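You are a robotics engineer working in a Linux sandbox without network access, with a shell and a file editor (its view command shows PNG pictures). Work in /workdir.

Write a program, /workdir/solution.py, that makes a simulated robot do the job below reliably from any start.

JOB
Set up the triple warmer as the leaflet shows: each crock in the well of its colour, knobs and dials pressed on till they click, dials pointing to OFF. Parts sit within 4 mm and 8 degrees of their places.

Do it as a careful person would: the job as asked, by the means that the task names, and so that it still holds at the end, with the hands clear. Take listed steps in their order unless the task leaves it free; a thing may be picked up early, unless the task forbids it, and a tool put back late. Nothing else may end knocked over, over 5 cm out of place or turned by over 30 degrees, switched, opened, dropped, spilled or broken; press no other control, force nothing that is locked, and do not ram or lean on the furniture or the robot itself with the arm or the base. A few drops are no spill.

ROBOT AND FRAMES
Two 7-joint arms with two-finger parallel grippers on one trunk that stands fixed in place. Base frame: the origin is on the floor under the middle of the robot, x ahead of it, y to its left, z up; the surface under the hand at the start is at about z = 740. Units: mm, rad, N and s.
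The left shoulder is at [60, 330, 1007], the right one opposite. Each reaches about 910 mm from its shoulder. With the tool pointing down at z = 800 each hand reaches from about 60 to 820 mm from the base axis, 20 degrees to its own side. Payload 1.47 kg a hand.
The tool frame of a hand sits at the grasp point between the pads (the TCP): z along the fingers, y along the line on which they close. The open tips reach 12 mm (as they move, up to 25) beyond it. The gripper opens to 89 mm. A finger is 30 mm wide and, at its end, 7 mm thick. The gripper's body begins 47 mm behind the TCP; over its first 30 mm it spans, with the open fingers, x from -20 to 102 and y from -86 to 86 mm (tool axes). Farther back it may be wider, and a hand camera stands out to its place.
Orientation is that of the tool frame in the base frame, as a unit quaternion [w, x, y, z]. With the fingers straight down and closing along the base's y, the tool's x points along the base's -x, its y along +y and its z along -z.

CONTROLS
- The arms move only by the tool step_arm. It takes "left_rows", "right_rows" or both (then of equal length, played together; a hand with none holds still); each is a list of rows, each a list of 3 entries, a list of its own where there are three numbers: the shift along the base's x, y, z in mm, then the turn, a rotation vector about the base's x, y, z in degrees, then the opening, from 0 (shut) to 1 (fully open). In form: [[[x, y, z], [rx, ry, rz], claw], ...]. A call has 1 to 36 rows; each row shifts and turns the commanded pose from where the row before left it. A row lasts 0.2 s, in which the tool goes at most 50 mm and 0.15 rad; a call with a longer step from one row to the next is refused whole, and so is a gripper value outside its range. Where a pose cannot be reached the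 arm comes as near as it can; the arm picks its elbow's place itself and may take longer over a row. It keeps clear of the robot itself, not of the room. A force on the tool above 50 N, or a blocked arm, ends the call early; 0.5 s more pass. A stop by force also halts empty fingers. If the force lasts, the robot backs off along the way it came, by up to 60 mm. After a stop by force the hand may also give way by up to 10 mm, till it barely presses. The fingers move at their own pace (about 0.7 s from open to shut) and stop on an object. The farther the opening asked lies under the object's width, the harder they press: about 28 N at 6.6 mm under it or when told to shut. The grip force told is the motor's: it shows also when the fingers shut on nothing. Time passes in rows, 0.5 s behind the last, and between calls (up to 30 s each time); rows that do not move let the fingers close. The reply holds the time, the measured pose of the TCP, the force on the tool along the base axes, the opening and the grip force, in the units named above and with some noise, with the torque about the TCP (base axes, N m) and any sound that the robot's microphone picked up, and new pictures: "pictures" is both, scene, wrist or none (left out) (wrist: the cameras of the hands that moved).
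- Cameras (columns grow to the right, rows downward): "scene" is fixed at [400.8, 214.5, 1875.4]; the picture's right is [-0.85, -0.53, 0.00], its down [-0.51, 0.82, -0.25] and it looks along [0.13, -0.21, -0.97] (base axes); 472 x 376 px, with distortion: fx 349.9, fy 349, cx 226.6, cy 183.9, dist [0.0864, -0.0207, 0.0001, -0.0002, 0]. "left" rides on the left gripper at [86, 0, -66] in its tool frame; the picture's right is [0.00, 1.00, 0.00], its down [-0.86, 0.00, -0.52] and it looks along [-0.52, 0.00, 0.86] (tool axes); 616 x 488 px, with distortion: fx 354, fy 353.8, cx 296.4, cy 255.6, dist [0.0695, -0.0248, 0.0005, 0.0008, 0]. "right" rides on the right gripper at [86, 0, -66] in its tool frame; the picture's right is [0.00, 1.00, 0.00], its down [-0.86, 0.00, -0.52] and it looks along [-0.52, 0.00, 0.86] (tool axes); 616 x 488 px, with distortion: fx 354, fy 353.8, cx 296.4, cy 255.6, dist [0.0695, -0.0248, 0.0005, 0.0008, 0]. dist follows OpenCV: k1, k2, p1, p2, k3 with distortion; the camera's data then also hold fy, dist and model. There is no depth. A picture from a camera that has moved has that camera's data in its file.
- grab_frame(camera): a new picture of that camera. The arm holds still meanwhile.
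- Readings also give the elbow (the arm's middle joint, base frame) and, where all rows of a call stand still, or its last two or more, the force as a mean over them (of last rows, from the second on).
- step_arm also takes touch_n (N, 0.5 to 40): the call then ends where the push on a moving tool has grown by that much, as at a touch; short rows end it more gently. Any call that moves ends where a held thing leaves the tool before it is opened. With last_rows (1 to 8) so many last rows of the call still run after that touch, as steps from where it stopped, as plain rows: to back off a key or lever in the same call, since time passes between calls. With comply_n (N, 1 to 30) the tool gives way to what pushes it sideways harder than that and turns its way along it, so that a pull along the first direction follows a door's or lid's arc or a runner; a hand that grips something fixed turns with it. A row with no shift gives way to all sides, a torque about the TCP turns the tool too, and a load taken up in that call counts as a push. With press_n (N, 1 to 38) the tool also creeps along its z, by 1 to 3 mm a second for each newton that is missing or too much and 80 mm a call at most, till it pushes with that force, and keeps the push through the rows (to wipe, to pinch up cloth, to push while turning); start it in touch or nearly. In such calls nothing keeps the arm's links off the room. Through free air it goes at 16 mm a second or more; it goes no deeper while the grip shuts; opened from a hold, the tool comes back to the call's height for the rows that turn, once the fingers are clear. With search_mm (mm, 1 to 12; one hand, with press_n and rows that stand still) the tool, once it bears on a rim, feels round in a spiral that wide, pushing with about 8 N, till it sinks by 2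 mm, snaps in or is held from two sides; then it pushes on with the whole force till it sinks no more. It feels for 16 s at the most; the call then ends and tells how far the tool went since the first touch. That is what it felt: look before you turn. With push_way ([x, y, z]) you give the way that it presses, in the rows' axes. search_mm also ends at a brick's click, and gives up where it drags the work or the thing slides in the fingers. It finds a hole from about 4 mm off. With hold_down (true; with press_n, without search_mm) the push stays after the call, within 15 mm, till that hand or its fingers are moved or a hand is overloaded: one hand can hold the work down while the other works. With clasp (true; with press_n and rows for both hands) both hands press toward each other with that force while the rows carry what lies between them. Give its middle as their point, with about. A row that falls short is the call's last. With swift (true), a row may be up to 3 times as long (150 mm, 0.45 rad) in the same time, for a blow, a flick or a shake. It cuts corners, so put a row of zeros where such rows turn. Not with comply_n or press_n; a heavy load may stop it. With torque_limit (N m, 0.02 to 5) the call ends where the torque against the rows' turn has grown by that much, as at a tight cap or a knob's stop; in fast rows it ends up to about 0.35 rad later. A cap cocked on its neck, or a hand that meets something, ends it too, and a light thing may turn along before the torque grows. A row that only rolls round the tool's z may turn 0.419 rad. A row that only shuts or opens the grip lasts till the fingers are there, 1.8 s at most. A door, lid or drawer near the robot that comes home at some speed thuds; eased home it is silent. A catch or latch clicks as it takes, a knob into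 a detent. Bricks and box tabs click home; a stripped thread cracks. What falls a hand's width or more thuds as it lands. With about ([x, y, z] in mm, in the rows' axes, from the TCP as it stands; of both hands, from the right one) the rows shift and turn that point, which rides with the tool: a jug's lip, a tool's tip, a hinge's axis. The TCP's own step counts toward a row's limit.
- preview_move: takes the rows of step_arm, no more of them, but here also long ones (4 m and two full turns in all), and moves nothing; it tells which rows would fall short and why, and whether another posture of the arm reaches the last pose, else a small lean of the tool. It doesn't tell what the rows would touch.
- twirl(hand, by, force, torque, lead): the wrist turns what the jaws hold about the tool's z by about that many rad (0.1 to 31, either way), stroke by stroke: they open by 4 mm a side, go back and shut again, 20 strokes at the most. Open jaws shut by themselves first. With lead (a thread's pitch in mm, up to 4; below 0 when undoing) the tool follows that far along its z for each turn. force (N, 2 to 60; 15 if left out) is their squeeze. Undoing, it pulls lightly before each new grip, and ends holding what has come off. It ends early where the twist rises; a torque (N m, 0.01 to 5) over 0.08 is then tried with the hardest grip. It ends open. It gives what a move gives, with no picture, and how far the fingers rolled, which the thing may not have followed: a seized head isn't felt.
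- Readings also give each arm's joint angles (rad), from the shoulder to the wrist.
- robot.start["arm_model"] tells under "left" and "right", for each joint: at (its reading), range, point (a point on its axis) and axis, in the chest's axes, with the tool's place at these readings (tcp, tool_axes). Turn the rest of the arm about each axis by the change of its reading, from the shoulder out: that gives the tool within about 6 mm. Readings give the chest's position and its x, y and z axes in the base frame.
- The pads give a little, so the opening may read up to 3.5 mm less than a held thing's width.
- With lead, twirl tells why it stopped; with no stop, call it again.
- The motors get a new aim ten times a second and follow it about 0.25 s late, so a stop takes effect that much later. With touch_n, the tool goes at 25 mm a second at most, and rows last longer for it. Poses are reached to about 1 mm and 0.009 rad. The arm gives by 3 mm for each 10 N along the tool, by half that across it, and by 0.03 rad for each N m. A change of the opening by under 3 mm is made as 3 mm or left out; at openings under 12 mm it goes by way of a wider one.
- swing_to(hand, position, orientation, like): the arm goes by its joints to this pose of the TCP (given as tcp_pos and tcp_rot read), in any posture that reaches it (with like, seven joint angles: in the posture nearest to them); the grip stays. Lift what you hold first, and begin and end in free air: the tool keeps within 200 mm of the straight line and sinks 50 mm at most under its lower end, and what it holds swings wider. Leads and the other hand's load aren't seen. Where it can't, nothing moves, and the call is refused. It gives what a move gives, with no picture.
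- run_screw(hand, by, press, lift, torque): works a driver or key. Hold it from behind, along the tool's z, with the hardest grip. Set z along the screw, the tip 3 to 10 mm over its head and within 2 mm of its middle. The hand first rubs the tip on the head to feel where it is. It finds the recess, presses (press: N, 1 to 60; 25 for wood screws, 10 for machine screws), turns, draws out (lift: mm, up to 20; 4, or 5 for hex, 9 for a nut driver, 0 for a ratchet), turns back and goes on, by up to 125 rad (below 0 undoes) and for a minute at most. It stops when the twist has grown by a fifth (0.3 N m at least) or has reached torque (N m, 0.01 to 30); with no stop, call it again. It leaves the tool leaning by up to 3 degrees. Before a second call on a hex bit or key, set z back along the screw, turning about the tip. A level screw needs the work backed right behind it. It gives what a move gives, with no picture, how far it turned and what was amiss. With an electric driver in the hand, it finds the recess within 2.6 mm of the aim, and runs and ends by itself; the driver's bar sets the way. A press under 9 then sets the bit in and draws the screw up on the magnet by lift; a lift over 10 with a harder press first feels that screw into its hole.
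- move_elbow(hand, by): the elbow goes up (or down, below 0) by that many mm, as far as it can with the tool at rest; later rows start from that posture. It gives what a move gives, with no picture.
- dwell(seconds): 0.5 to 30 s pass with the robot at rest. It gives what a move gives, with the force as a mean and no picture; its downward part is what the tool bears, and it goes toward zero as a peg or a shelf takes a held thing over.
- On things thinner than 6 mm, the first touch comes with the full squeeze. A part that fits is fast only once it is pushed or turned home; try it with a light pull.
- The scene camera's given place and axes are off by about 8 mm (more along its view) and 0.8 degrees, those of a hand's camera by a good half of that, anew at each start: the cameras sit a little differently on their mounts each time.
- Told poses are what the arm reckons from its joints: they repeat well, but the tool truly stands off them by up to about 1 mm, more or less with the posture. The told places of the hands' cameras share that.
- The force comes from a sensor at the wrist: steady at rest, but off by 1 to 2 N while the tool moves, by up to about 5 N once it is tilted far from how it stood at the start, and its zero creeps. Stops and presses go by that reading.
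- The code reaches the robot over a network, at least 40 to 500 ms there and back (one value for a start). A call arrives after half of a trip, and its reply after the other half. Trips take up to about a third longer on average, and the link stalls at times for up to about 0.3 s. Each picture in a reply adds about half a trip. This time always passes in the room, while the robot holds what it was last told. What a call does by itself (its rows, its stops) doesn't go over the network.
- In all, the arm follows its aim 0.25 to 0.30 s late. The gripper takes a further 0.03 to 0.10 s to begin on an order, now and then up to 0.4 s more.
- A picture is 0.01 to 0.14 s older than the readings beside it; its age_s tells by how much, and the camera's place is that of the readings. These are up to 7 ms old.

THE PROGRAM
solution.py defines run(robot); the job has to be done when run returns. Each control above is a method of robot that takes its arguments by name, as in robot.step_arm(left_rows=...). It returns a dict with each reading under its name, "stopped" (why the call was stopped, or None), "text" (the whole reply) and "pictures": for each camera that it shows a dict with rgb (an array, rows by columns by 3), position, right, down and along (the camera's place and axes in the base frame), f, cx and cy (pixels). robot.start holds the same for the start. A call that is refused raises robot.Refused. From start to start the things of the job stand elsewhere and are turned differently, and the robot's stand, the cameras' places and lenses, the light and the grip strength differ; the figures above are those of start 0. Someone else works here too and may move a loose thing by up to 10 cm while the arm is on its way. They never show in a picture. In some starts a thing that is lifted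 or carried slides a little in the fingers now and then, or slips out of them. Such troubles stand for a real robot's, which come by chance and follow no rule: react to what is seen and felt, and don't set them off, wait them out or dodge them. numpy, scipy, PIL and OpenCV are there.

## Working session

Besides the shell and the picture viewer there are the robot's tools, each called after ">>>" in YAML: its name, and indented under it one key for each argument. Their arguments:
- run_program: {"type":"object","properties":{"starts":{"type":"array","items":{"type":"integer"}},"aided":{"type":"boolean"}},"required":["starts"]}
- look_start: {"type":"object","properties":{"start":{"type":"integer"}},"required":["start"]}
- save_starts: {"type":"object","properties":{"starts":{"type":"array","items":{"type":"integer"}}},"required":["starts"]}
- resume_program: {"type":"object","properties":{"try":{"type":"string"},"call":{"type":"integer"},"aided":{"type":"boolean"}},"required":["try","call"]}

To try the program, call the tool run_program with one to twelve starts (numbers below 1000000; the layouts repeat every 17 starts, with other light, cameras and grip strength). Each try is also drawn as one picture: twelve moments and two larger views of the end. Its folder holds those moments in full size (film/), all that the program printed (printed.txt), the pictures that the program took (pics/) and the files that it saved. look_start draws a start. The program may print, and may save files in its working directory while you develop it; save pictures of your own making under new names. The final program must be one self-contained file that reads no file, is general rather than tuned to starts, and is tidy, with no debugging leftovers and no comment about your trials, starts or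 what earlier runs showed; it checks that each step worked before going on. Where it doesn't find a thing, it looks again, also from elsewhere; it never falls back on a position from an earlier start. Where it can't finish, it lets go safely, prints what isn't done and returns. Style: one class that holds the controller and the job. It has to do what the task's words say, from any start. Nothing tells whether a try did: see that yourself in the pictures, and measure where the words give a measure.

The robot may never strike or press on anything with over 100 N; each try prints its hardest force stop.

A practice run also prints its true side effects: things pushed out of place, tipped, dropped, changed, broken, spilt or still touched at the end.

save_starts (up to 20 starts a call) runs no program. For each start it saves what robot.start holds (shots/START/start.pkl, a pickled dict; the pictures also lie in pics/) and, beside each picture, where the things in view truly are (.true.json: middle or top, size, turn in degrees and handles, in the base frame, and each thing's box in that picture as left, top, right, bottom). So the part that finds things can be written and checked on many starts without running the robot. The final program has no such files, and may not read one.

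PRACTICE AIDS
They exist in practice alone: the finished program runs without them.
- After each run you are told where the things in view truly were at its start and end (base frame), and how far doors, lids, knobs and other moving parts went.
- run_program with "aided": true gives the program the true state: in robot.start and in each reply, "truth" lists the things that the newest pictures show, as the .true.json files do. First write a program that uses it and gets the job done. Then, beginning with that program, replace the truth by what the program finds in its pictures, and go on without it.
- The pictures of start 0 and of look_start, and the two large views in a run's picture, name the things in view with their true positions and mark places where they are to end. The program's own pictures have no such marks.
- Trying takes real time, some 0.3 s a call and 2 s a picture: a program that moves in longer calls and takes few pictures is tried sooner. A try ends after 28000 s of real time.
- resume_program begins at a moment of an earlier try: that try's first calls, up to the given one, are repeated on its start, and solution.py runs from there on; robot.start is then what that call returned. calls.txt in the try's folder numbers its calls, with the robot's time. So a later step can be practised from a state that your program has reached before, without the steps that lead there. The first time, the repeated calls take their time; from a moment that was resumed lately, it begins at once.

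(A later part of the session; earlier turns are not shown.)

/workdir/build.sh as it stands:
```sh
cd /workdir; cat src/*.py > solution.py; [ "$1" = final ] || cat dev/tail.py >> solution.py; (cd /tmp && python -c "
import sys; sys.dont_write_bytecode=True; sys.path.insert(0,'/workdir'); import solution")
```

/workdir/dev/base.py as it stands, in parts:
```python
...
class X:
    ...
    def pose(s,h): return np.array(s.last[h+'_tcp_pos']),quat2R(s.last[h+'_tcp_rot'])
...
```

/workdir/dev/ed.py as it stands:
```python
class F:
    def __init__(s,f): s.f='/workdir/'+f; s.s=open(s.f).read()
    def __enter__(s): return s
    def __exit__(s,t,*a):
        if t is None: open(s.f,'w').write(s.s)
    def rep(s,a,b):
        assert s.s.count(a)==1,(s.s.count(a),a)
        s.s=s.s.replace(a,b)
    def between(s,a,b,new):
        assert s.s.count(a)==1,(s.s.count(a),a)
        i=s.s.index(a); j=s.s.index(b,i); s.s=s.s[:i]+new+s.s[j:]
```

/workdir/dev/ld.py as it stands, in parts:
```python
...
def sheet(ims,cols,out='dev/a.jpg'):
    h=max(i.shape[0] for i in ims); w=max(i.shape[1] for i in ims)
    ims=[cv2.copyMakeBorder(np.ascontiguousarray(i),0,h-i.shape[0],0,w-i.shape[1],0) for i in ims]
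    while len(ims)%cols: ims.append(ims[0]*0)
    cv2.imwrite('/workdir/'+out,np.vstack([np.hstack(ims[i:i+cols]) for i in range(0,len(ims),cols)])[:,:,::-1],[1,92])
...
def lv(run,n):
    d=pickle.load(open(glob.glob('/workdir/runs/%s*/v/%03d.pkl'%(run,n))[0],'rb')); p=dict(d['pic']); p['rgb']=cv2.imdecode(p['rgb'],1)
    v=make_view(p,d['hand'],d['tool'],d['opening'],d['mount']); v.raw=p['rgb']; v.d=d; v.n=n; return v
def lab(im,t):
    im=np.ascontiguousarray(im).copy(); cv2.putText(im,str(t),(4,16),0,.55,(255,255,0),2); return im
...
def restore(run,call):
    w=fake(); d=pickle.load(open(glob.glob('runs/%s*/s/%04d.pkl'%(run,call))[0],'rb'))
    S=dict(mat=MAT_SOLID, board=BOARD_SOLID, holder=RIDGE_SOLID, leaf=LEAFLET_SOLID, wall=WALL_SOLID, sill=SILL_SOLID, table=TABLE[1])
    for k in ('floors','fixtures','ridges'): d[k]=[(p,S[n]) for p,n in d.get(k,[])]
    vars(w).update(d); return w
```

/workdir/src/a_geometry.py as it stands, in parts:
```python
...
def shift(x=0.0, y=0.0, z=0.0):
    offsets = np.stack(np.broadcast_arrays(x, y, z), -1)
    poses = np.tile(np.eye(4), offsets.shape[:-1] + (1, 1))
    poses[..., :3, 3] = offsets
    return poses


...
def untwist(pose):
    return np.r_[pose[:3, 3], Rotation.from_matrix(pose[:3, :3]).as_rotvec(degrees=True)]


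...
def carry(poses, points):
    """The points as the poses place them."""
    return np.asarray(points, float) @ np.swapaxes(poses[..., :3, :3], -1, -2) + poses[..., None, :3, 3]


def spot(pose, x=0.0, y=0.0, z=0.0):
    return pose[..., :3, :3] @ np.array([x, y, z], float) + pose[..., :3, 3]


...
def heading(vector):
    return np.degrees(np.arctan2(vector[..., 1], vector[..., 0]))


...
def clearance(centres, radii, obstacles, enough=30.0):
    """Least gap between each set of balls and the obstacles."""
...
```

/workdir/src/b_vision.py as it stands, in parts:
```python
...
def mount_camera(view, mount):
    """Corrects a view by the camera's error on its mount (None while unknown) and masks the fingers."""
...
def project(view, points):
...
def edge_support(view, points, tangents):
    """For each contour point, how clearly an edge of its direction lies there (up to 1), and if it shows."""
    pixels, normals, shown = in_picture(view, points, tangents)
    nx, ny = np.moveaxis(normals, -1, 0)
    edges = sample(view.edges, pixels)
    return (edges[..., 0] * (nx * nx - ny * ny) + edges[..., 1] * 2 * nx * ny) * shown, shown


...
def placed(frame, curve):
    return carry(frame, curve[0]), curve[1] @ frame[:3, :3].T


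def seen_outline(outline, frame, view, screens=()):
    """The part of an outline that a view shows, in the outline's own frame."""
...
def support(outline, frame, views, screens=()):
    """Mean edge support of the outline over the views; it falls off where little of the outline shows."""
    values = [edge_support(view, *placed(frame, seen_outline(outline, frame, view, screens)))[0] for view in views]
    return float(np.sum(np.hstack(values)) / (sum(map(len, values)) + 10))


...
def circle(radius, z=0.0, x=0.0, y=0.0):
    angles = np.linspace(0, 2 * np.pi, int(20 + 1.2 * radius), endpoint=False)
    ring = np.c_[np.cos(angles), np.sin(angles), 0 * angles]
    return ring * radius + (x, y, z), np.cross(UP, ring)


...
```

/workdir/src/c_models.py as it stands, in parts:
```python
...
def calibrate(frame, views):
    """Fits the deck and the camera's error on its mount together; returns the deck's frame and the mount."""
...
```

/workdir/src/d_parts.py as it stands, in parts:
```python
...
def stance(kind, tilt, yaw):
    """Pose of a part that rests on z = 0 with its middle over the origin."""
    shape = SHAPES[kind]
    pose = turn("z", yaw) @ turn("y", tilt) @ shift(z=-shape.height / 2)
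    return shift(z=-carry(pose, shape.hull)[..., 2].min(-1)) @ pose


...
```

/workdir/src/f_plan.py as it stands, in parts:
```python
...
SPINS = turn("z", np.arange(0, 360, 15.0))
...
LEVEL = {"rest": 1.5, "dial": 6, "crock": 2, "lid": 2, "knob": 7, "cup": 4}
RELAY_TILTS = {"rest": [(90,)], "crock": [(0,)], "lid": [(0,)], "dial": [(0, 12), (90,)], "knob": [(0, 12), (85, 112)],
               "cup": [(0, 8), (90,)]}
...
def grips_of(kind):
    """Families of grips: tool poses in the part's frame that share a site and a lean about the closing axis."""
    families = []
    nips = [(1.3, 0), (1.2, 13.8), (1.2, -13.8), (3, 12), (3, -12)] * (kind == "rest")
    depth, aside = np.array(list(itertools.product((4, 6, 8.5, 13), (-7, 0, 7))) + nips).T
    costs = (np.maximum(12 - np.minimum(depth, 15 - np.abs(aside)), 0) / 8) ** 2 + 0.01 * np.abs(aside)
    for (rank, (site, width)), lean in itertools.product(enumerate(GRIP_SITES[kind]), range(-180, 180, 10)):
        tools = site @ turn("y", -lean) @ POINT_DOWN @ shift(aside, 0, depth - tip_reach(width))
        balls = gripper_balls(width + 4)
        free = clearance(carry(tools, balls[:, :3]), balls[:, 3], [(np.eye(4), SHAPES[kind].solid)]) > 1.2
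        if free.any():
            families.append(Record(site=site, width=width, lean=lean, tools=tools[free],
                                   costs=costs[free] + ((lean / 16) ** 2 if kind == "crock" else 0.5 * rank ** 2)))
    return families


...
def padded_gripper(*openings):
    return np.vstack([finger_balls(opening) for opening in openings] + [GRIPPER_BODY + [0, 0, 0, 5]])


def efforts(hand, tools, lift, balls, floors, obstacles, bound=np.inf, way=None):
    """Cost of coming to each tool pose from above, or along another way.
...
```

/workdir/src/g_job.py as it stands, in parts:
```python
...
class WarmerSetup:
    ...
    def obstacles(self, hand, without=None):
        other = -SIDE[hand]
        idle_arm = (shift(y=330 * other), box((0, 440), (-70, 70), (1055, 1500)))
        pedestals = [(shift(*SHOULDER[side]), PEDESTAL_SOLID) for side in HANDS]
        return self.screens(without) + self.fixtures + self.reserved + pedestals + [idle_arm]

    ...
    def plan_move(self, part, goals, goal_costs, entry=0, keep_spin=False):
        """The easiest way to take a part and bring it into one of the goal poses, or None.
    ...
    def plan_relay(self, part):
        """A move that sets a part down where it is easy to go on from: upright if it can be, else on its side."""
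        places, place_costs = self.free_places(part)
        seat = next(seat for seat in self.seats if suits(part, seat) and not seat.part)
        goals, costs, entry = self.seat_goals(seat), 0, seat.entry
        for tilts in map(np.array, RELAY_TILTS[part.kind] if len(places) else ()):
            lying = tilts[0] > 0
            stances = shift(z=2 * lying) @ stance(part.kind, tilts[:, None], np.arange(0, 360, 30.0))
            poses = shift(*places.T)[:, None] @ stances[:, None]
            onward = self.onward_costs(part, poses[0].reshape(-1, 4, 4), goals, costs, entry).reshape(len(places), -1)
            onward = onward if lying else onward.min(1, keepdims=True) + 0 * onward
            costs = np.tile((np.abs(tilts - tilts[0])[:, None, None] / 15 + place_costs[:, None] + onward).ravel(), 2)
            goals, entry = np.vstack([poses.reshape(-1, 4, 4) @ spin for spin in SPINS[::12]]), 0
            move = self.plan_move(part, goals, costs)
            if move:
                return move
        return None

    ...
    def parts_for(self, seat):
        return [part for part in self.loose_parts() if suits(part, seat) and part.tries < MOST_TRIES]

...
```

```bash
cd /workdir; cat > /tmp/e.py <<'E'
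exec(open('/workdir/dev/ed.py').read())
with F('src/f_plan.py') as f:
    f.rep('''            families.append(Record(site=site, width=width, lean=lean, tools=tools[free],
                                   costs=costs[free] + ((lean / 16) ** 2 if kind == "crock" else 0.5 * rank ** 2)))''',
'''            extra = min((lean / 16) ** 2, abs(lean) / 10) if kind == "crock" else 0.5 * rank ** 2
            families.append(Record(site=site, width=width, lean=lean, tools=tools[free], costs=costs[free] + extra))''')
with F('src/g_job.py') as f:
    f.rep("move = self.plan_move(part, goals, costs)\n","move = self.plan_move(part, goals, costs - costs.min())\n")
E
python /tmp/e.py; sh build.sh; export OMP_NUM_THREADS=1; (for a in "knob 82 10 deck" "knob 180 8 table" "knob 0 20 table" "knob 0 12 deck" "dial 0 20 table" "dial 180 5 table" "dial 0 12 deck"; do timeout 200 python dev/ps.py $a; done > /tmp/o_1) & (for a in "crock 85 12 table" "cup 90 6 deck" "cup 180 4 table"  "crock 0 12 table" "crock 0 8 deck" "lid 0 20 table" "lid 0 10 deck" "dial 90 6 table"; do timeout 200 python dev/ps.py $a; done > /tmp/o_2); wait; cat /tmp/o_*| cut -c1-200; rm /tmp/o_*
```

```text
start31 deck(61 -53) ax-11 STUCK 13s
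start31 deck(86 4) ax-12 STUCK 12s
start31 deck(-47 -49) ax105 [r c1.3 w20 tl1>5](488 -370 765 t85) [r c2.4 w30 tl41>28](498 -234 752 t11) SEAT r c0.2 w30 tl9>9 19s
start29 deck(77 78) ax-63 [l c3.1 w30 tl28>24](517 370 765 t85) [l c2.4 w30 tl32>37](513 303 752 t11) SEAT l c0.3 w30 tl9>9 16s
start29 deck(72 -71) ax-79 [r c4.6 w20 tl18>14](504 -326 765 t85) [r c2.5 w30 tl41>28](549 -215 752 t11) SEAT l c0.6 w30 tl19>19 16s
start29 deck(75 -89) ax-179 STUCK 10s
start31 deck(70 -152) ax135 STUCK 12s
knob 82.0 deck moves [4 0 3 3]
start31 deck(280 -328) ax-138 STUCK 10s
knob 180.0 table moves [1 0 0 7]
start31 deck(280 -328) ax0 STUCK 11s
knob 0.0 table moves [ 1 19]
start31 deck(69 -152) ax0 STUCK 14s
start31 deck(63 -45) ax0 STUCK 14s
knob 0.0 deck moves [ 2 10]
start29 deck(-115 183) ax0 STUCK 13s
start31 deck(-112 104) ax0 STUCK 12s
start29 deck(-111 201) ax0 STUCK 13s
start31 deck(114 48) ax0 STUCK 11s
start29 deck(-31 203) ax0 STUCK 12s
dial 0.0 table moves [ 5 15]
start31 deck(44 348) ax-31 STUCK 12s
start29 deck(-115 183) ax107 STUCK 12s
start29 deck(1 425) ax-138 STUCK 11s
start29 deck(-111 -98) ax-39 STUCK 11s
start29 deck(-114 -38) ax-65 STUCK 12s
dial 180.0 table moves [5]
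dial 0.0 deck moves [ 0 12]
start31 deck(139 262) ax-31 STUCK 3s
start21 deck(87 252) ax37 STUCK 2s
start29 deck(145 212) ax-119 STUCK 3s
start21 deck(179 403) ax65 STUCK 3s
crock 85.0 table moves [4 0 8]
start29 deck(-39 -72) ax40 STUCK 21s
cup 90.0 deck moves [1 0 5]
cup 180.0 table moves [0 0 0 4]
crock 0.0 table moves [ 0 12]
crock 0.0 deck moves [0 8]
start29 deck(144 84) ax0 STUCK 1s
lid 0.0 table moves [ 1 19]
start21 deck(66 -26) ax0 STUCK 2s
start21 deck(57 -43) ax0 STUCK 2s
start31 deck(33 57) ax0 STUCK 2s
start31 deck(67 104) ax0 STUCK 2s
start31 deck(0 65) ax0 STUCK 2s
lid 0.0 deck moves [5 5]
start29 deck(-115 183) ax107 [l c3.8 w18 tl5>19](503 -218 767 t90) [r c4.6 w31 tl30>48](512 300 753 t11) SEAT l c1.0 w31 tl0>0 17s
start29 deck(-132 -143) ax-27 [r c1.8 w31 tl0>0](510 -226 767 t90) [r c3.8 w31 tl19>58](589 -499 743 t11) SEAT r c0.9 w31 tl0>0 14s
dial 90.0 table moves [0 0 4 2]
```

```bash
cd /workdir; cat > dev/q29.py <<'E'
exec(open('dev/ld.py').read())
w=restore('019_start29',130); 
for p in w.parts: p.tries=0; p.places=[]
seat=next(s for s in w.seats if not s.done); part=w.parts_for(seat)[0]; print(seat.name,spot(part.pose))
part.pose=shift(*spot(part.pose)[:2],750)@stance('dial',180,0)
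goal=shift(500,350,752)@stance('dial',90,np.arange(0,360,30.)); goal=np.vstack([goal,goal@SPINS[12]])
for g in grips_of('dial'):
    b=padded_gripper(31,37); ob=w.obstacles('left',part)
    a=efforts('left',part.pose@SPINS@g.tools[:,None],60,b,w.floors,ob).min(1); c=efforts('left',goal@g.tools[:,None],60,b,w.floors,ob).min(1)
    if np.isfinite(a.min()): print(g.width,spot(g.site)[2],g.lean,a.min().round(1),c.min().round(1),(a+c+g.costs).min().round(1),end=' | ')
E
python dev/q29.py
```

```text
green dial [730.47 268.48 748.35]
31 11.0 -180 0.5 inf inf | 31 11.0 -170 1.1 inf inf | 31 11.0 170 1.3 inf inf | 31 7.0 -180 0.4 inf inf | 31 7.0 -170 0.4 inf inf | 31 7.0 -160 0.7 inf inf | 31 7.0 160 1.0 inf inf | 31 7.0 170 0.4 inf inf | 
```

```bash
cd /workdir; cat >> dev/q29.py <<'E'
print()
for g in grips_of('dial'):
    if g.lean in (150,140) and g.width==31:
        t=part.pose@SPINS[5]@g.tools; print(g.lean,spot(g.site)[2],clearance(carry(t,b[:,:3]),b[:,3],w.floors), g.costs)
print([spot(f[0]) for f in w.floors], part.pose)
E
python dev/q29.py | tail -9
```

```text
31 11.0 -180 0.5 inf inf | 31 11.0 -170 1.1 inf inf | 31 11.0 170 1.3 inf inf | 31 7.0 -180 0.4 inf inf | 31 7.0 -170 0.4 inf inf | 31 7.0 -160 0.7 inf inf | 31 7.0 160 1.0 inf inf | 31 7.0 170 0.4 inf inf | 
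140 11.0 [-1.21 -4.63 -6.26 -2.74 -5.81 -7.03 -4.65 -7.72 -5.12 -6.67 -6.17 -8.28] [1.07 1.   1.07 0.63 0.56 0.63 0.32 0.19 0.32 0.32 0.   0.32]
150 11.0 [-0.46 -3.96 -4.45 -2.2  -4.69 -5.43 -4.36 -6.58 -6.65 -6.98 -6.91 -8.23] [1.07 1.   1.07 0.63 0.56 0.63 0.32 0.19 0.32 0.32 0.   0.32]
140 7.0 [ 2.79 -1.71 -4.77  1.26 -3.24 -6.31 -0.65 -4.85 -8.22 -4.1  -7.17 -5.67] [1.57 1.5  1.57 1.13 1.06 1.13 0.82 0.69 0.82 0.82 0.5  0.82]
150 7.0 [ 3.54  0.04 -2.18  1.8  -1.7  -3.91 -0.36 -3.86 -6.08 -4.26 -6.48 -7.41] [1.57 1.5  1.57 1.13 1.06 1.13 0.82 0.69 0.82 0.82 0.5  0.82]
[array([  0.,   0., 740.]), array([636.12, 368.62, 750.  ]), array([ 636.23, -300.27,  750.  ]), array([520.08,  20.45, 750.  ])] [[ -1.     0.     0.   730.47]
 [  0.     1.     0.   268.48]
 [ -0.     0.    -1.   768.  ]
 [  0.     0.     0.     1.  ]]
```

```bash
cd /workdir; sed -i 's/"dial": \[(0, 12), (90,)\]/"dial": [(0, 12), (90, 108)]/' src/f_plan.py; sh build.sh; V=1 OMP_NUM_THREADS=1 timeout 200 python dev/ps.py dial 180 5 table 3 | cut -c1-200
```

```text
start31 deck(34 323) ax155 [l c6.7 w31 tl9>62](539 -329 772 t108) [r c4.0 w31 tl19>58](479 -299 753 t11) SEAT r c1.1 w31 tl0>0 15s
start21 deck(20 201) ax-100 STUCK 9s
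start29 deck(-124 393) ax70 [l c4.8 w31 tl19>52](503 -218 772 t108) [r c4.6 w31 tl30>48](512 300 753 t11) SEAT l c1.0 w31 tl0>0 15s
start21 deck(-113 397) ax-28 [l c5.7 w31 tl19>52](479 361 772 t108) [l c4.5 w31 tl50>28](478 435 753 t11) SEAT l c1.1 w31 tl0>0 15s
start29 deck(-57 375) ax45 [l c4.7 w31 tl40>32](511 -209 772 t108) [r c4.2 w31 tl19>58](590 -499 743 t11) SEAT r c1.4 w31 tl0>0 14s
dial 180.0 table moves [1 0 0 4]
```

>>> run_program:
  starts: [34,36,37,39,40,44,45,48]
  aided: true

```text
start 34: the program ran to its end; ended at 843 s after 573 calls; force stops 0; side effects: none; picture: runs/021_start34/film.png
truly, at the start (base frame, mm): triple warmer middle [650.0, -117.0, 780.0], turned -91.0 degrees; small red crock middle [612.0, 185.0, 787.0], turned -93.0 degrees; small lid middle [465.0, -503.0, 764.0], turned 25.0 degrees; lid rest middle [485.0, 17.0, 792.0], turned -90.0 degrees; small cream crock middle [813.0, 241.0, 783.0], turned -118.0 degrees; small lid middle [605.0, -392.0, 764.0], turned -90.0 degrees; lid rest middle [485.0, -68.0, 792.0], turned -90.0 degrees; small green crock middle [496.0, 341.0, 787.0], turned -28.0 degrees; small lid middle [762.0, -460.0, 764.0], turned 74.0 degrees; lid rest middle [485.0, -153.0, 792.0], turned -90.0 degrees; spoon cup middle [426.0, -296.0, 771.0], turned -13.0 degrees; lid knob middle [647.0, -601.0, 753.0], turned -158.0 degrees; grey dial middle [415.0, 94.0, 749.0], turned -77.0 degrees; lid knob middle [591.0, -603.0, 753.0], turned 102.0 degrees; grey dial middle [594.0, 347.0, 759.0], turned -176.0 degrees; lid knob middle [685.0, -338.0, 763.0], turned 10.0 degrees
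truly, at the end (base frame, mm): triple warmer middle [650.0, -117.0, 780.0], turned -91.0 degrees; small red crock middle [665.0, 3.0, 799.0], turned -37.0 degrees; small lid middle [660.0, -238.0, 844.0], turned 128.0 degrees; lid rest middle [735.0, 0.0, 830.0], turned -91.0 degrees; small cream crock middle [663.0, -116.0, 799.0], turned -120.0 degrees; small lid middle [664.0, 3.0, 844.0], turned -138.0 degrees; lid rest middle [729.0, -119.0, 831.0], turned -91.0 degrees; small green crock middle [661.0, -237.0, 799.0], turned -153.0 degrees; small lid middle [663.0, -117.0, 844.0], turned 147.0 degrees; lid rest middle [728.0, -240.0, 830.0], turned -91.0 degrees; spoon cup middle [586.0, -175.0, 814.0], turned -31.0 degrees; lid knob middle [663.0, -117.0, 858.0], turned -146.0 degrees; grey dial middle [578.0, -235.0, 817.0], turned -93.0 degrees; lid knob middle [660.0, -238.0, 858.0], turned -154.0 degrees; grey dial middle [584.0, 5.0, 817.0], turned -91.0 degrees; lid knob middle [664.0, 3.0, 858.0], turned -37.0 degrees
Setback: the fingers didn't close on the knob as they should
Setback: the knob isn't where it was
The warmer is set up.

start 36: the program ran to its end; ended at 998 s after 663 calls; force stops 0; side effects: none; picture: runs/021_start36/film.png
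truly, at the start (base frame, mm): triple warmer middle [605.0, -58.0, 780.0], turned -90.0 degrees; small red crock middle [405.0, 210.0, 787.0], turned -66.0 degrees; small lid middle [383.0, -455.0, 764.0], turned 147.0 degrees; lid rest middle [435.0, 67.0, 792.0], turned -90.0 degrees; small cream crock middle [747.0, 342.0, 783.0], turned 12.0 degrees; small lid middle [534.0, -316.0, 764.0], turned 84.0 degrees; lid rest middle [435.0, -18.0, 792.0], turned -90.0 degrees; small green crock middle [428.0, 431.0, 783.0], turned 10.0 degrees; small lid middle [627.0, -545.0, 760.0], turned 123.0 degrees; lid rest middle [435.0, -103.0, 792.0], turned -90.0 degrees; spoon cup middle [422.0, -283.0, 766.0], turned -180.0 degrees; lid knob middle [391.0, -301.0, 763.0], turned 91.0 degrees; grey dial middle [500.0, 341.0, 759.0], turned -104.0 degrees; lid knob middle [752.0, -436.0, 753.0], turned -101.0 degrees; grey dial middle [678.0, 433.0, 756.0], turned 51.0 degrees; lid knob middle [701.0, -353.0, 763.0], turned 176.0 degrees
truly, at the end (base frame, mm): triple warmer middle [605.0, -58.0, 780.0], turned -90.0 degrees; small red crock middle [617.0, 62.0, 799.0], turned 38.0 degrees; small lid middle [618.0, -58.0, 844.0], turned 88.0 degrees; lid rest middle [686.0, 63.0, 830.0], turned -90.0 degrees; small cream crock middle [618.0, -57.0, 799.0], turned -21.0 degrees; small lid middle [617.0, 61.0, 844.0], turned 25.0 degrees; lid rest middle [686.0, -58.0, 830.0], turned -90.0 degrees; small green crock middle [619.0, -178.0, 799.0], turned -122.0 degrees; small lid middle [619.0, -179.0, 844.0], turned 48.0 degrees; lid rest middle [684.0, -178.0, 831.0], turned -90.0 degrees; spoon cup middle [544.0, -118.0, 814.0], turned 150.0 degrees; lid knob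 middle [618.0, -58.0, 858.0], turned 16.0 degrees; grey dial middle [536.0, -58.0, 817.0], turned -92.0 degrees; lid knob middle [619.0, -179.0, 858.0], turned -26.0 degrees; grey dial middle [536.0, 62.0, 817.0], turned -90.0 degrees; lid knob middle [617.0, 61.0, 858.0], turned -78.0 degrees
Setback: the green rest doesn't go in
While putting a part back: something lies where the rest was to go
The warmer is set up.

start 37: the program ran to its end; ended at 893 s after 556 calls; force stops 0; side effects: none; picture: runs/021_start37/film.png
truly, at the start (base frame, mm): triple warmer middle [503.0, -109.0, 780.0], turned -90.0 degrees; small red crock middle [314.0, 148.0, 787.0], turned -137.0 degrees; small lid middle [314.0, -456.0, 764.0], turned -178.0 degrees; lid rest middle [311.0, 9.0, 792.0], turned -88.0 degrees; small cream crock middle [588.0, 233.0, 787.0], turned 94.0 degrees; small lid middle [457.0, -387.0, 764.0], turned -90.0 degrees; lid rest middle [315.0, -76.0, 792.0], turned -88.0 degrees; small green crock middle [348.0, 375.0, 783.0], turned 14.0 degrees; small lid middle [650.0, -469.0, 760.0], turned 77.0 degrees; lid rest middle [319.0, -161.0, 792.0], turned -88.0 degrees; spoon cup middle [267.0, -344.0, 771.0], turned -92.0 degrees; lid knob middle [266.0, -549.0, 753.0], turned 166.0 degrees; grey dial middle [523.0, 373.0, 749.0], turned -42.0 degrees; lid knob middle [447.0, -612.0, 753.0], turned -95.0 degrees; grey dial middle [596.0, 370.0, 749.0], turned -28.0 degrees; lid knob middle [545.0, -516.0, 763.0], turned -23.0 degrees
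truly, at the end (base frame, mm): triple warmer middle [503.0, -109.0, 780.0], turned -90.0 degrees; small red crock middle [515.0, 11.0, 799.0], turned -152.0 degrees; small lid middle [517.0, -229.0, 844.0], turned -28.0 degrees; lid rest middle [584.0, 11.0, 830.0], turned -90.0 degrees; small cream crock middle [516.0, -109.0, 799.0], turned -175.0 degrees; small lid middle [514.0, 11.0, 844.0], turned 42.0 degrees; lid rest middle [585.0, -109.0, 830.0], turned -90.0 degrees; small green crock middle [517.0, -228.0, 799.0], turned -146.0 degrees; small lid middle [515.0, -109.0, 844.0], turned 31.0 degrees; lid rest middle [585.0, -229.0, 830.0], turned -90.0 degrees; spoon cup middle [442.0, -168.0, 814.0], turned -4.0 degrees; lid knob middle [517.0, -229.0, 858.0], turned 104.0 degrees; grey dial middle [434.0, -109.0, 817.0], turned -87.0 degrees; lid knob middle [515.0, -109.0, 858.0], turned 157.0 degrees; grey dial middle [434.0, 11.0, 817.0], turned -89.0 degrees; lid knob middle [514.0, 11.0, 858.0], turned 36.0 degrees
Setback: the left arm found no way
The warmer is set up.

start 39: the program ran to its end; ended at 969 s after 626 calls; force stops 0; side effects: none; picture: runs/021_start39/film.png
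truly, at the start (base frame, mm): triple warmer middle [605.0, 92.0, 780.0], turned -90.0 degrees; small red crock middle [609.0, 373.0, 787.0], turned 159.0 degrees; small lid middle [425.0, -317.0, 764.0], turned 169.0 degrees; lid rest middle [420.0, 217.0, 792.0], turned -90.0 degrees; small cream crock middle [642.0, 599.0, 783.0], turned 162.0 degrees; small lid middle [588.0, -240.0, 764.0], turned 80.0 degrees; lid rest middle [420.0, 132.0, 792.0], turned -90.0 degrees; small green crock middle [455.0, 557.0, 787.0], turned 74.0 degrees; small lid middle [682.0, -365.0, 762.0], turned 89.0 degrees; lid rest middle [420.0, 47.0, 792.0], turned -90.0 degrees; spoon cup middle [386.0, -22.0, 781.0], turned -14.0 degrees; lid knob middle [596.0, -397.0, 753.0], turned -61.0 degrees; grey dial middle [401.0, 381.0, 759.0], turned 117.0 degrees; lid knob middle [451.0, -98.0, 755.0], turned -138.0 degrees; grey dial middle [718.0, 328.0, 755.0], turned 171.0 degrees; lid knob middle [682.0, -203.0, 763.0], turned -87.0 degrees
truly, at the end (base frame, mm): triple warmer middle [605.0, 92.0, 780.0], turned -90.0 degrees; small red crock middle [618.0, 213.0, 799.0], turned 156.0 degrees; small lid middle [617.0, 92.0, 844.0], turned -56.0 degrees; lid rest middle [684.0, 212.0, 831.0], turned -90.0 degrees; small cream crock middle [618.0, 93.0, 799.0], turned 86.0 degrees; small lid middle [617.0, 214.0, 844.0], turned 51.0 degrees; lid rest middle [686.0, 93.0, 830.0], turned -90.0 degrees; small green crock middle [617.0, -28.0, 799.0], turned -107.0 degrees; small lid middle [616.0, -28.0, 844.0], turned 163.0 degrees; lid rest middle [686.0, -27.0, 830.0], turned -90.0 degrees; spoon cup middle [544.0, 33.0, 814.0], turned 118.0 degrees; lid knob middle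 [616.0, -28.0, 858.0], turned 27.0 degrees; grey dial middle [536.0, 92.0, 817.0], turned -89.0 degrees; grey dial middle [536.0, -28.0, 817.0], turned -89.0 degrees; lid knob middle [617.0, 92.0, 858.0], turned 2.0 degrees; grey dial middle [536.0, 212.0, 817.0], turned -90.0 degrees
Setback: the knob isn't where it was
The warmer is set up.

start 40: the program ran to its end; ended at 1347 s after 708 calls; force stops 0; side effects: none; picture: runs/021_start40/film.png
truly, at the start (base frame, mm): triple warmer middle [664.0, -4.0, 780.0], turned -94.0 degrees; small red crock middle [774.0, 309.0, 784.0], turned 100.0 degrees; small lid middle [530.0, -512.0, 754.0], turned -29.0 degrees; lid rest middle [491.0, 114.0, 792.0], turned -91.0 degrees; small cream crock middle [702.0, 507.0, 783.0], turned -23.0 degrees; small lid middle [493.0, -297.0, 764.0], turned 24.0 degrees; lid rest middle [490.0, 29.0, 792.0], turned -91.0 degrees; small green crock middle [480.0, 404.0, 787.0], turned -90.0 degrees; small lid middle [760.0, -447.0, 763.0], turned 13.0 degrees; lid rest middle [489.0, -56.0, 792.0], turned -91.0 degrees; spoon cup middle [397.0, -204.0, 756.0], turned -35.0 degrees; lid knob middle [784.0, -327.0, 753.0], turned 60.0 degrees; grey dial middle [449.0, 233.0, 757.0], turned -149.0 degrees; lid knob middle [666.0, -296.0, 763.0], turned 92.0 degrees; lid knob middle [752.0, -257.0, 763.0], turned -82.0 degrees; grey dial middle [597.0, 434.0, 759.0], turned -56.0 degrees
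truly, at the end (base frame, mm): triple warmer middle [664.0, -4.0, 780.0], turned -94.0 degrees; small red crock middle [683.0, 115.0, 799.0], turned 138.0 degrees; small lid middle [668.0, -126.0, 844.0], turned 73.0 degrees; lid rest middle [753.0, 111.0, 830.0], turned -94.0 degrees; small cream crock middle [676.0, -5.0, 799.0], turned -130.0 degrees; small lid middle [682.0, 115.0, 844.0], turned 50.0 degrees; lid rest middle [745.0, -8.0, 830.0], turned -94.0 degrees; small green crock middle [668.0, -126.0, 799.0], turned 131.0 degrees; small lid middle [676.0, -5.0, 844.0], turned 24.0 degrees; lid rest middle [738.0, -128.0, 830.0], turned -94.0 degrees; spoon cup middle [597.0, -60.0, 814.0], turned -63.0 degrees; lid knob middle [668.0, -126.0, 858.0], turned 132.0 degrees; grey dial middle [587.0, -119.0, 817.0], turned -93.0 degrees; lid knob middle [676.0, -5.0, 858.0], turned -166.0 degrees; grey dial middle [603.0, 121.0, 817.0], turned -97.0 degrees; lid knob middle [682.0, 115.0, 858.0], turned -97.0 degrees
Setback: the right arm found no way
Setback: the right arm found no way
Setback: the right arm found no way
Setback: the right arm found no way
The warmer is set up.

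start 44: the program ran to its end; ended at 1088 s after 601 calls; force stops 0; side effects: none; picture: runs/021_start44/film.png
truly, at the start (base frame, mm): triple warmer middle [619.0, 46.0, 780.0], turned -88.0 degrees; small red crock middle [535.0, 319.0, 787.0], turned -89.0 degrees; small lid middle [405.0, -287.0, 764.0], turned 140.0 degrees; lid rest middle [435.0, 167.0, 792.0], turned -90.0 degrees; small cream crock middle [663.0, 503.0, 785.0], turned 32.0 degrees; small lid middle [555.0, -242.0, 764.0], turned -90.0 degrees; lid rest middle [435.0, 82.0, 792.0], turned -90.0 degrees; small green crock middle [381.0, 355.0, 787.0], turned -142.0 degrees; small lid middle [760.0, -336.0, 759.0], turned -43.0 degrees; lid rest middle [435.0, -3.0, 792.0], turned -90.0 degrees; spoon cup middle [459.0, -183.0, 767.0], turned -178.0 degrees; lid knob middle [651.0, -380.0, 763.0], turned 150.0 degrees; grey dial middle [445.0, 245.0, 756.0], turned -164.0 degrees; lid knob middle [596.0, -422.0, 753.0], turned -79.0 degrees; grey dial middle [639.0, 336.0, 759.0], turned -166.0 degrees; lid knob middle [706.0, -215.0, 763.0], turned 30.0 degrees
truly, at the end (base frame, mm): triple warmer middle [619.0, 46.0, 780.0], turned -88.0 degrees; small red crock middle [628.0, 166.0, 799.0], turned 2.0 degrees; small lid middle [631.0, 46.0, 844.0], turned 97.0 degrees; lid rest middle [696.0, 168.0, 830.0], turned -88.0 degrees; small cream crock middle [632.0, 46.0, 799.0], turned -27.0 degrees; small lid middle [627.0, 165.0, 844.0], turned -116.0 degrees; lid rest middle [700.0, 48.0, 830.0], turned -88.0 degrees; small green crock middle [636.0, -74.0, 799.0], turned 7.0 degrees; small lid middle [636.0, -74.0, 844.0], turned -100.0 degrees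; lid rest middle [704.0, -73.0, 830.0], turned -88.0 degrees; spoon cup middle [558.0, -17.0, 814.0], turned 145.0 degrees; lid knob middle [631.0, 46.0, 858.0], turned 110.0 degrees; grey dial middle [553.0, -76.0, 817.0], turned -89.0 degrees; lid knob middle [636.0, -74.0, 858.0], turned 118.0 degrees; grey dial middle [550.0, 44.0, 817.0], turned -88.0 degrees; lid knob middle [627.0, 165.0, 858.0], turned -11.0 degrees
Setback: the crock slipped out of the fingers
The warmer is set up.

start 45: the program ran to its end; ended at 42 s after 22 calls; force stops 0; side effects: none; picture: runs/021_start45/film.png
truly, at the start (base frame, mm): triple warmer middle [605.0, 42.0, 780.0], turned -90.0 degrees; small red crock middle [395.0, 469.0, 787.0], turned 124.0 degrees; small lid middle [450.0, -438.0, 760.0], turned 73.0 degrees; lid rest middle [435.0, 167.0, 792.0], turned -90.0 degrees; small cream crock middle [654.0, 470.0, 787.0], turned 9.0 degrees; small lid middle [582.0, -251.0, 764.0], turned 116.0 degrees; lid rest middle [435.0, 82.0, 792.0], turned -90.0 degrees; small green crock middle [385.0, 306.0, 787.0], turned -151.0 degrees; small lid middle [655.0, -412.0, 763.0], turned 126.0 degrees; lid rest middle [435.0, -3.0, 792.0], turned -90.0 degrees; spoon cup middle [363.0, 28.0, 771.0], turned 24.0 degrees; lid knob middle [540.0, -341.0, 763.0], turned -103.0 degrees; grey dial middle [541.0, 530.0, 749.0], turned 62.0 degrees; lid knob middle [365.0, -163.0, 754.0], turned -50.0 degrees; grey dial middle [738.0, 199.0, 749.0], turned -25.0 degrees; lid knob middle [746.0, -308.0, 753.0], turned 134.0 degrees
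truly, at the end (base frame, mm): triple warmer middle [605.0, 42.0, 780.0], turned -90.0 degrees; small red crock middle [395.0, 469.0, 787.0], turned 124.0 degrees; small lid middle [450.0, -438.0, 760.0], turned 73.0 degrees; lid rest middle [435.0, 167.0, 792.0], turned -90.0 degrees; small cream crock middle [654.0, 470.0, 787.0], turned 9.0 degrees; small lid middle [582.0, -251.0, 764.0], turned 116.0 degrees; lid rest middle [435.0, 82.0, 792.0], turned -90.0 degrees; small green crock middle [385.0, 306.0, 787.0], turned -151.0 degrees; small lid middle [655.0, -412.0, 763.0], turned 126.0 degrees; lid rest middle [435.0, -3.0, 792.0], turned -90.0 degrees; spoon cup middle [363.0, 28.0, 771.0], turned 24.0 degrees; lid knob middle [540.0, -341.0, 763.0], turned -103.0 degrees; grey dial middle [541.0, 530.0, 749.0], turned 62.0 degrees; lid knob middle [365.0, -163.0, 754.0], turned -50.0 degrees; grey dial middle [738.0, 199.0, 749.0], turned -25.0 degrees; lid knob middle [746.0, -308.0, 753.0], turned 134.0 degrees
Stopped: the left camera's pictures don't match the warmer
Not done: green rest, cream rest, red rest, green dial, cream dial, red dial, green crock, cream crock, red crock, red lid, cream lid, green lid, red knob, cream knob, green knob, cup

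start 48: the program ran to its end; ended at 1089 s after 662 calls; force stops 0; side effects: none; picture: runs/021_start48/film.png
truly, at the start (base frame, mm): triple warmer middle [655.0, 42.0, 780.0], turned -90.0 degrees; small red crock middle [583.0, 319.0, 787.0], turned -88.0 degrees; small lid middle [538.0, -455.0, 760.0], turned -177.0 degrees; lid rest middle [485.0, 167.0, 792.0], turned -90.0 degrees; small cream crock middle [789.0, 392.0, 777.0], turned -6.0 degrees; small lid middle [660.0, -290.0, 764.0], turned -14.0 degrees; lid rest middle [485.0, 82.0, 792.0], turned -90.0 degrees; small green crock middle [471.0, 415.0, 787.0], turned -88.0 degrees; small lid middle [704.0, -405.0, 763.0], turned 97.0 degrees; lid rest middle [485.0, -3.0, 792.0], turned -90.0 degrees; spoon cup middle [413.0, 11.0, 771.0], turned -70.0 degrees; lid knob middle [424.0, -197.0, 754.0], turned -147.0 degrees; grey dial middle [690.0, 508.0, 749.0], turned -158.0 degrees; lid knob middle [488.0, -186.0, 753.0], turned 51.0 degrees; grey dial middle [784.0, 197.0, 749.0], turned 148.0 degrees; lid knob middle [857.0, -239.0, 754.0], turned -169.0 degrees
truly, at the end (base frame, mm): triple warmer middle [655.0, 42.0, 780.0], turned -90.0 degrees; small red crock middle [668.0, 162.0, 799.0], turned -55.0 degrees; small lid middle [668.0, -79.0, 844.0], turned -40.0 degrees; lid rest middle [737.0, 162.0, 830.0], turned -90.0 degrees; small cream crock middle [669.0, 42.0, 799.0], turned -37.0 degrees; small lid middle [667.0, 162.0, 844.0], turned -41.0 degrees; lid rest middle [736.0, 42.0, 830.0], turned -90.0 degrees; small green crock middle [669.0, -78.0, 799.0], turned 61.0 degrees; small lid middle [668.0, 43.0, 844.0], turned -129.0 degrees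; lid rest middle [736.0, -78.0, 830.0], turned -90.0 degrees; spoon cup middle [593.0, -19.0, 814.0], turned 18.0 degrees; lid knob middle [668.0, 43.0, 858.0], turned -110.0 degrees; lid knob middle [667.0, 162.0, 858.0], turned 171.0 degrees; grey dial middle [586.0, 42.0, 817.0], turned -89.0 degrees; lid knob middle [668.0, -79.0, 858.0], turned 166.0 degrees; grey dial middle [586.0, -78.0, 817.0], turned -91.0 degrees
Setback: the crock slipped out of the fingers
The warmer is set up.
```

```bash
cd /workdir; python dev/an.py 021 700; cat runs/021_start45/log.txt | cut -c1-220; grep -h "calibrate_camera" runs/021*/log.txt | cut -c1-30 | head -3
```

```text
021_start34 #133 green-dial:2taps; #175 cream-dial:5taps; #262 green-crock:cost5.3; #286 cream-crock:cost4.6; !pick_up the fingers didn't close on the knob as they should; #428 comb(knob); #438 red-knob:6taps; cpu74
021_start36 !set_down something lies where the rest was to go; #89 green-rest:15taps; #241 relay(dial t35 c1.9); #262 green-dial:2taps; #336 relay(dial t32 c3.8); #623 relay(cup t89 c2.4); cpu98
021_start37 !pick_up the left arm found no way; #424 relay(knob t176 c3.6); #445 relay(knob t78 c2.1); cpu88; #529 cup:2taps
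021_start39 #88 cream-rest:2taps; #143 relay(dial t25 c1.8); #203 cream-dial:2taps; #249 red-dial:2taps; #447 comb(knob); #459 relay(knob t98 c1.6); #482 relay(knob t78 c2.1); #502 red-knob:2taps; cpu101
021_start40 #65 green-rest:2taps; #95 cream-rest:4taps; #159 relay(dial t38 c1.4); #249 relay(dial t0 cNone); #254 relay(crock t0 c1.3); #554 relay(cup t91 c5.2); REFUSED; REFUSED; REFUSED; REFUSED; !set_down the right arm found no way; #579 relay(cup t91 c5.2); REFUSED; REFUSED; REFUSED; REFUSED; !set_down the right arm found no way; #604 relay(cup t91 c5.3); REFUSED; REFUSED; REFUSED; REFUSED; !set_down the right arm found no way; #629 relay(cup t91 c5.3); REFUSED; REFUSED; REFUSED; REFUSED; !set_down the right arm found no way; #654 relay(cup t91 c5.6); cpu144
021_start44 #133 relay(dial t31 c1.3); #153 green-dial:7taps; #207 cream-dial:2taps; !pick_up the crock slipped out of the fingers; #322 comb(crock); #523 green-knob:2taps; #563 relay(cup t89 c2.4); cpu98
021_start45 !calibrate_camera the left camera's pictures don't match the warmer; cpu1
021_start48 #69 relay(dial t0 c2.9); #89 green-rest:5taps; #129 cream-rest:2taps; #254 red-dial:5taps; !pick_up the crock slipped out of the fingers; #370 comb(crock); #474 red-knob:2taps; #517 relay(knob t80 c2.4); #573 relay(knob t76 c6.3); #594 relay(knob t76 c1.9); cpu108
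13 #6 find_warmer  -> <595.0 38.2 808.0 t0.0 h-1>  cpu0.2
!! calibrate_camera the left camera's pictures don't match the warmer
cpu 1.431514882
30 #20 calibrate_camera left -
72 #48 calibrate_camera right 
35 #20 calibrate_camera left -
```

```bash
cd /workdir; cat > dev/q30.py <<'E'
exec(open('dev/ld.py').read())
run=sys.argv[1]; vs=[lv(run,n) for n in range(int(sys.argv[2]),int(sys.argv[2])+6)]
d0=vs[0].d['deck']; deck,mount=calibrate(d0,vs); print(spot(d0),heading(d0[:3,0]),spot(deck),heading(deck[:3,0]),untwist(mount)); ims=[]
for v in vs:
    mount_camera(v,mount); pts,tn=placed(deck,seen_outline(deck_outline,deck,v)); val=edge_support(v,pts,tn)[0]; im=v.raw.copy()
    for (x,y),s in zip(project(v,pts),val): cv2.circle(im,(int(x),int(y)),1,(0,255,0) if s>.4 else (255,0,255),-1)
    ims.append(cv2.resize(lab(im,'%d %.2f'%(v.n,val.mean())),None,fx=.75,fy=.75,interpolation=cv2.INTER_AREA))
print(support(deck_outline,deck,vs)); sheet(ims,3)
E
python dev/q30.py 021_start45 1
```

```text
[595.    38.23 808.  ] -1.0 [599.94  39.64 812.8 ] -0.29325036672441174 [ 1.02 -0.18 -7.89  0.47 -0.43 -0.  ]
0.44809173199921914
```

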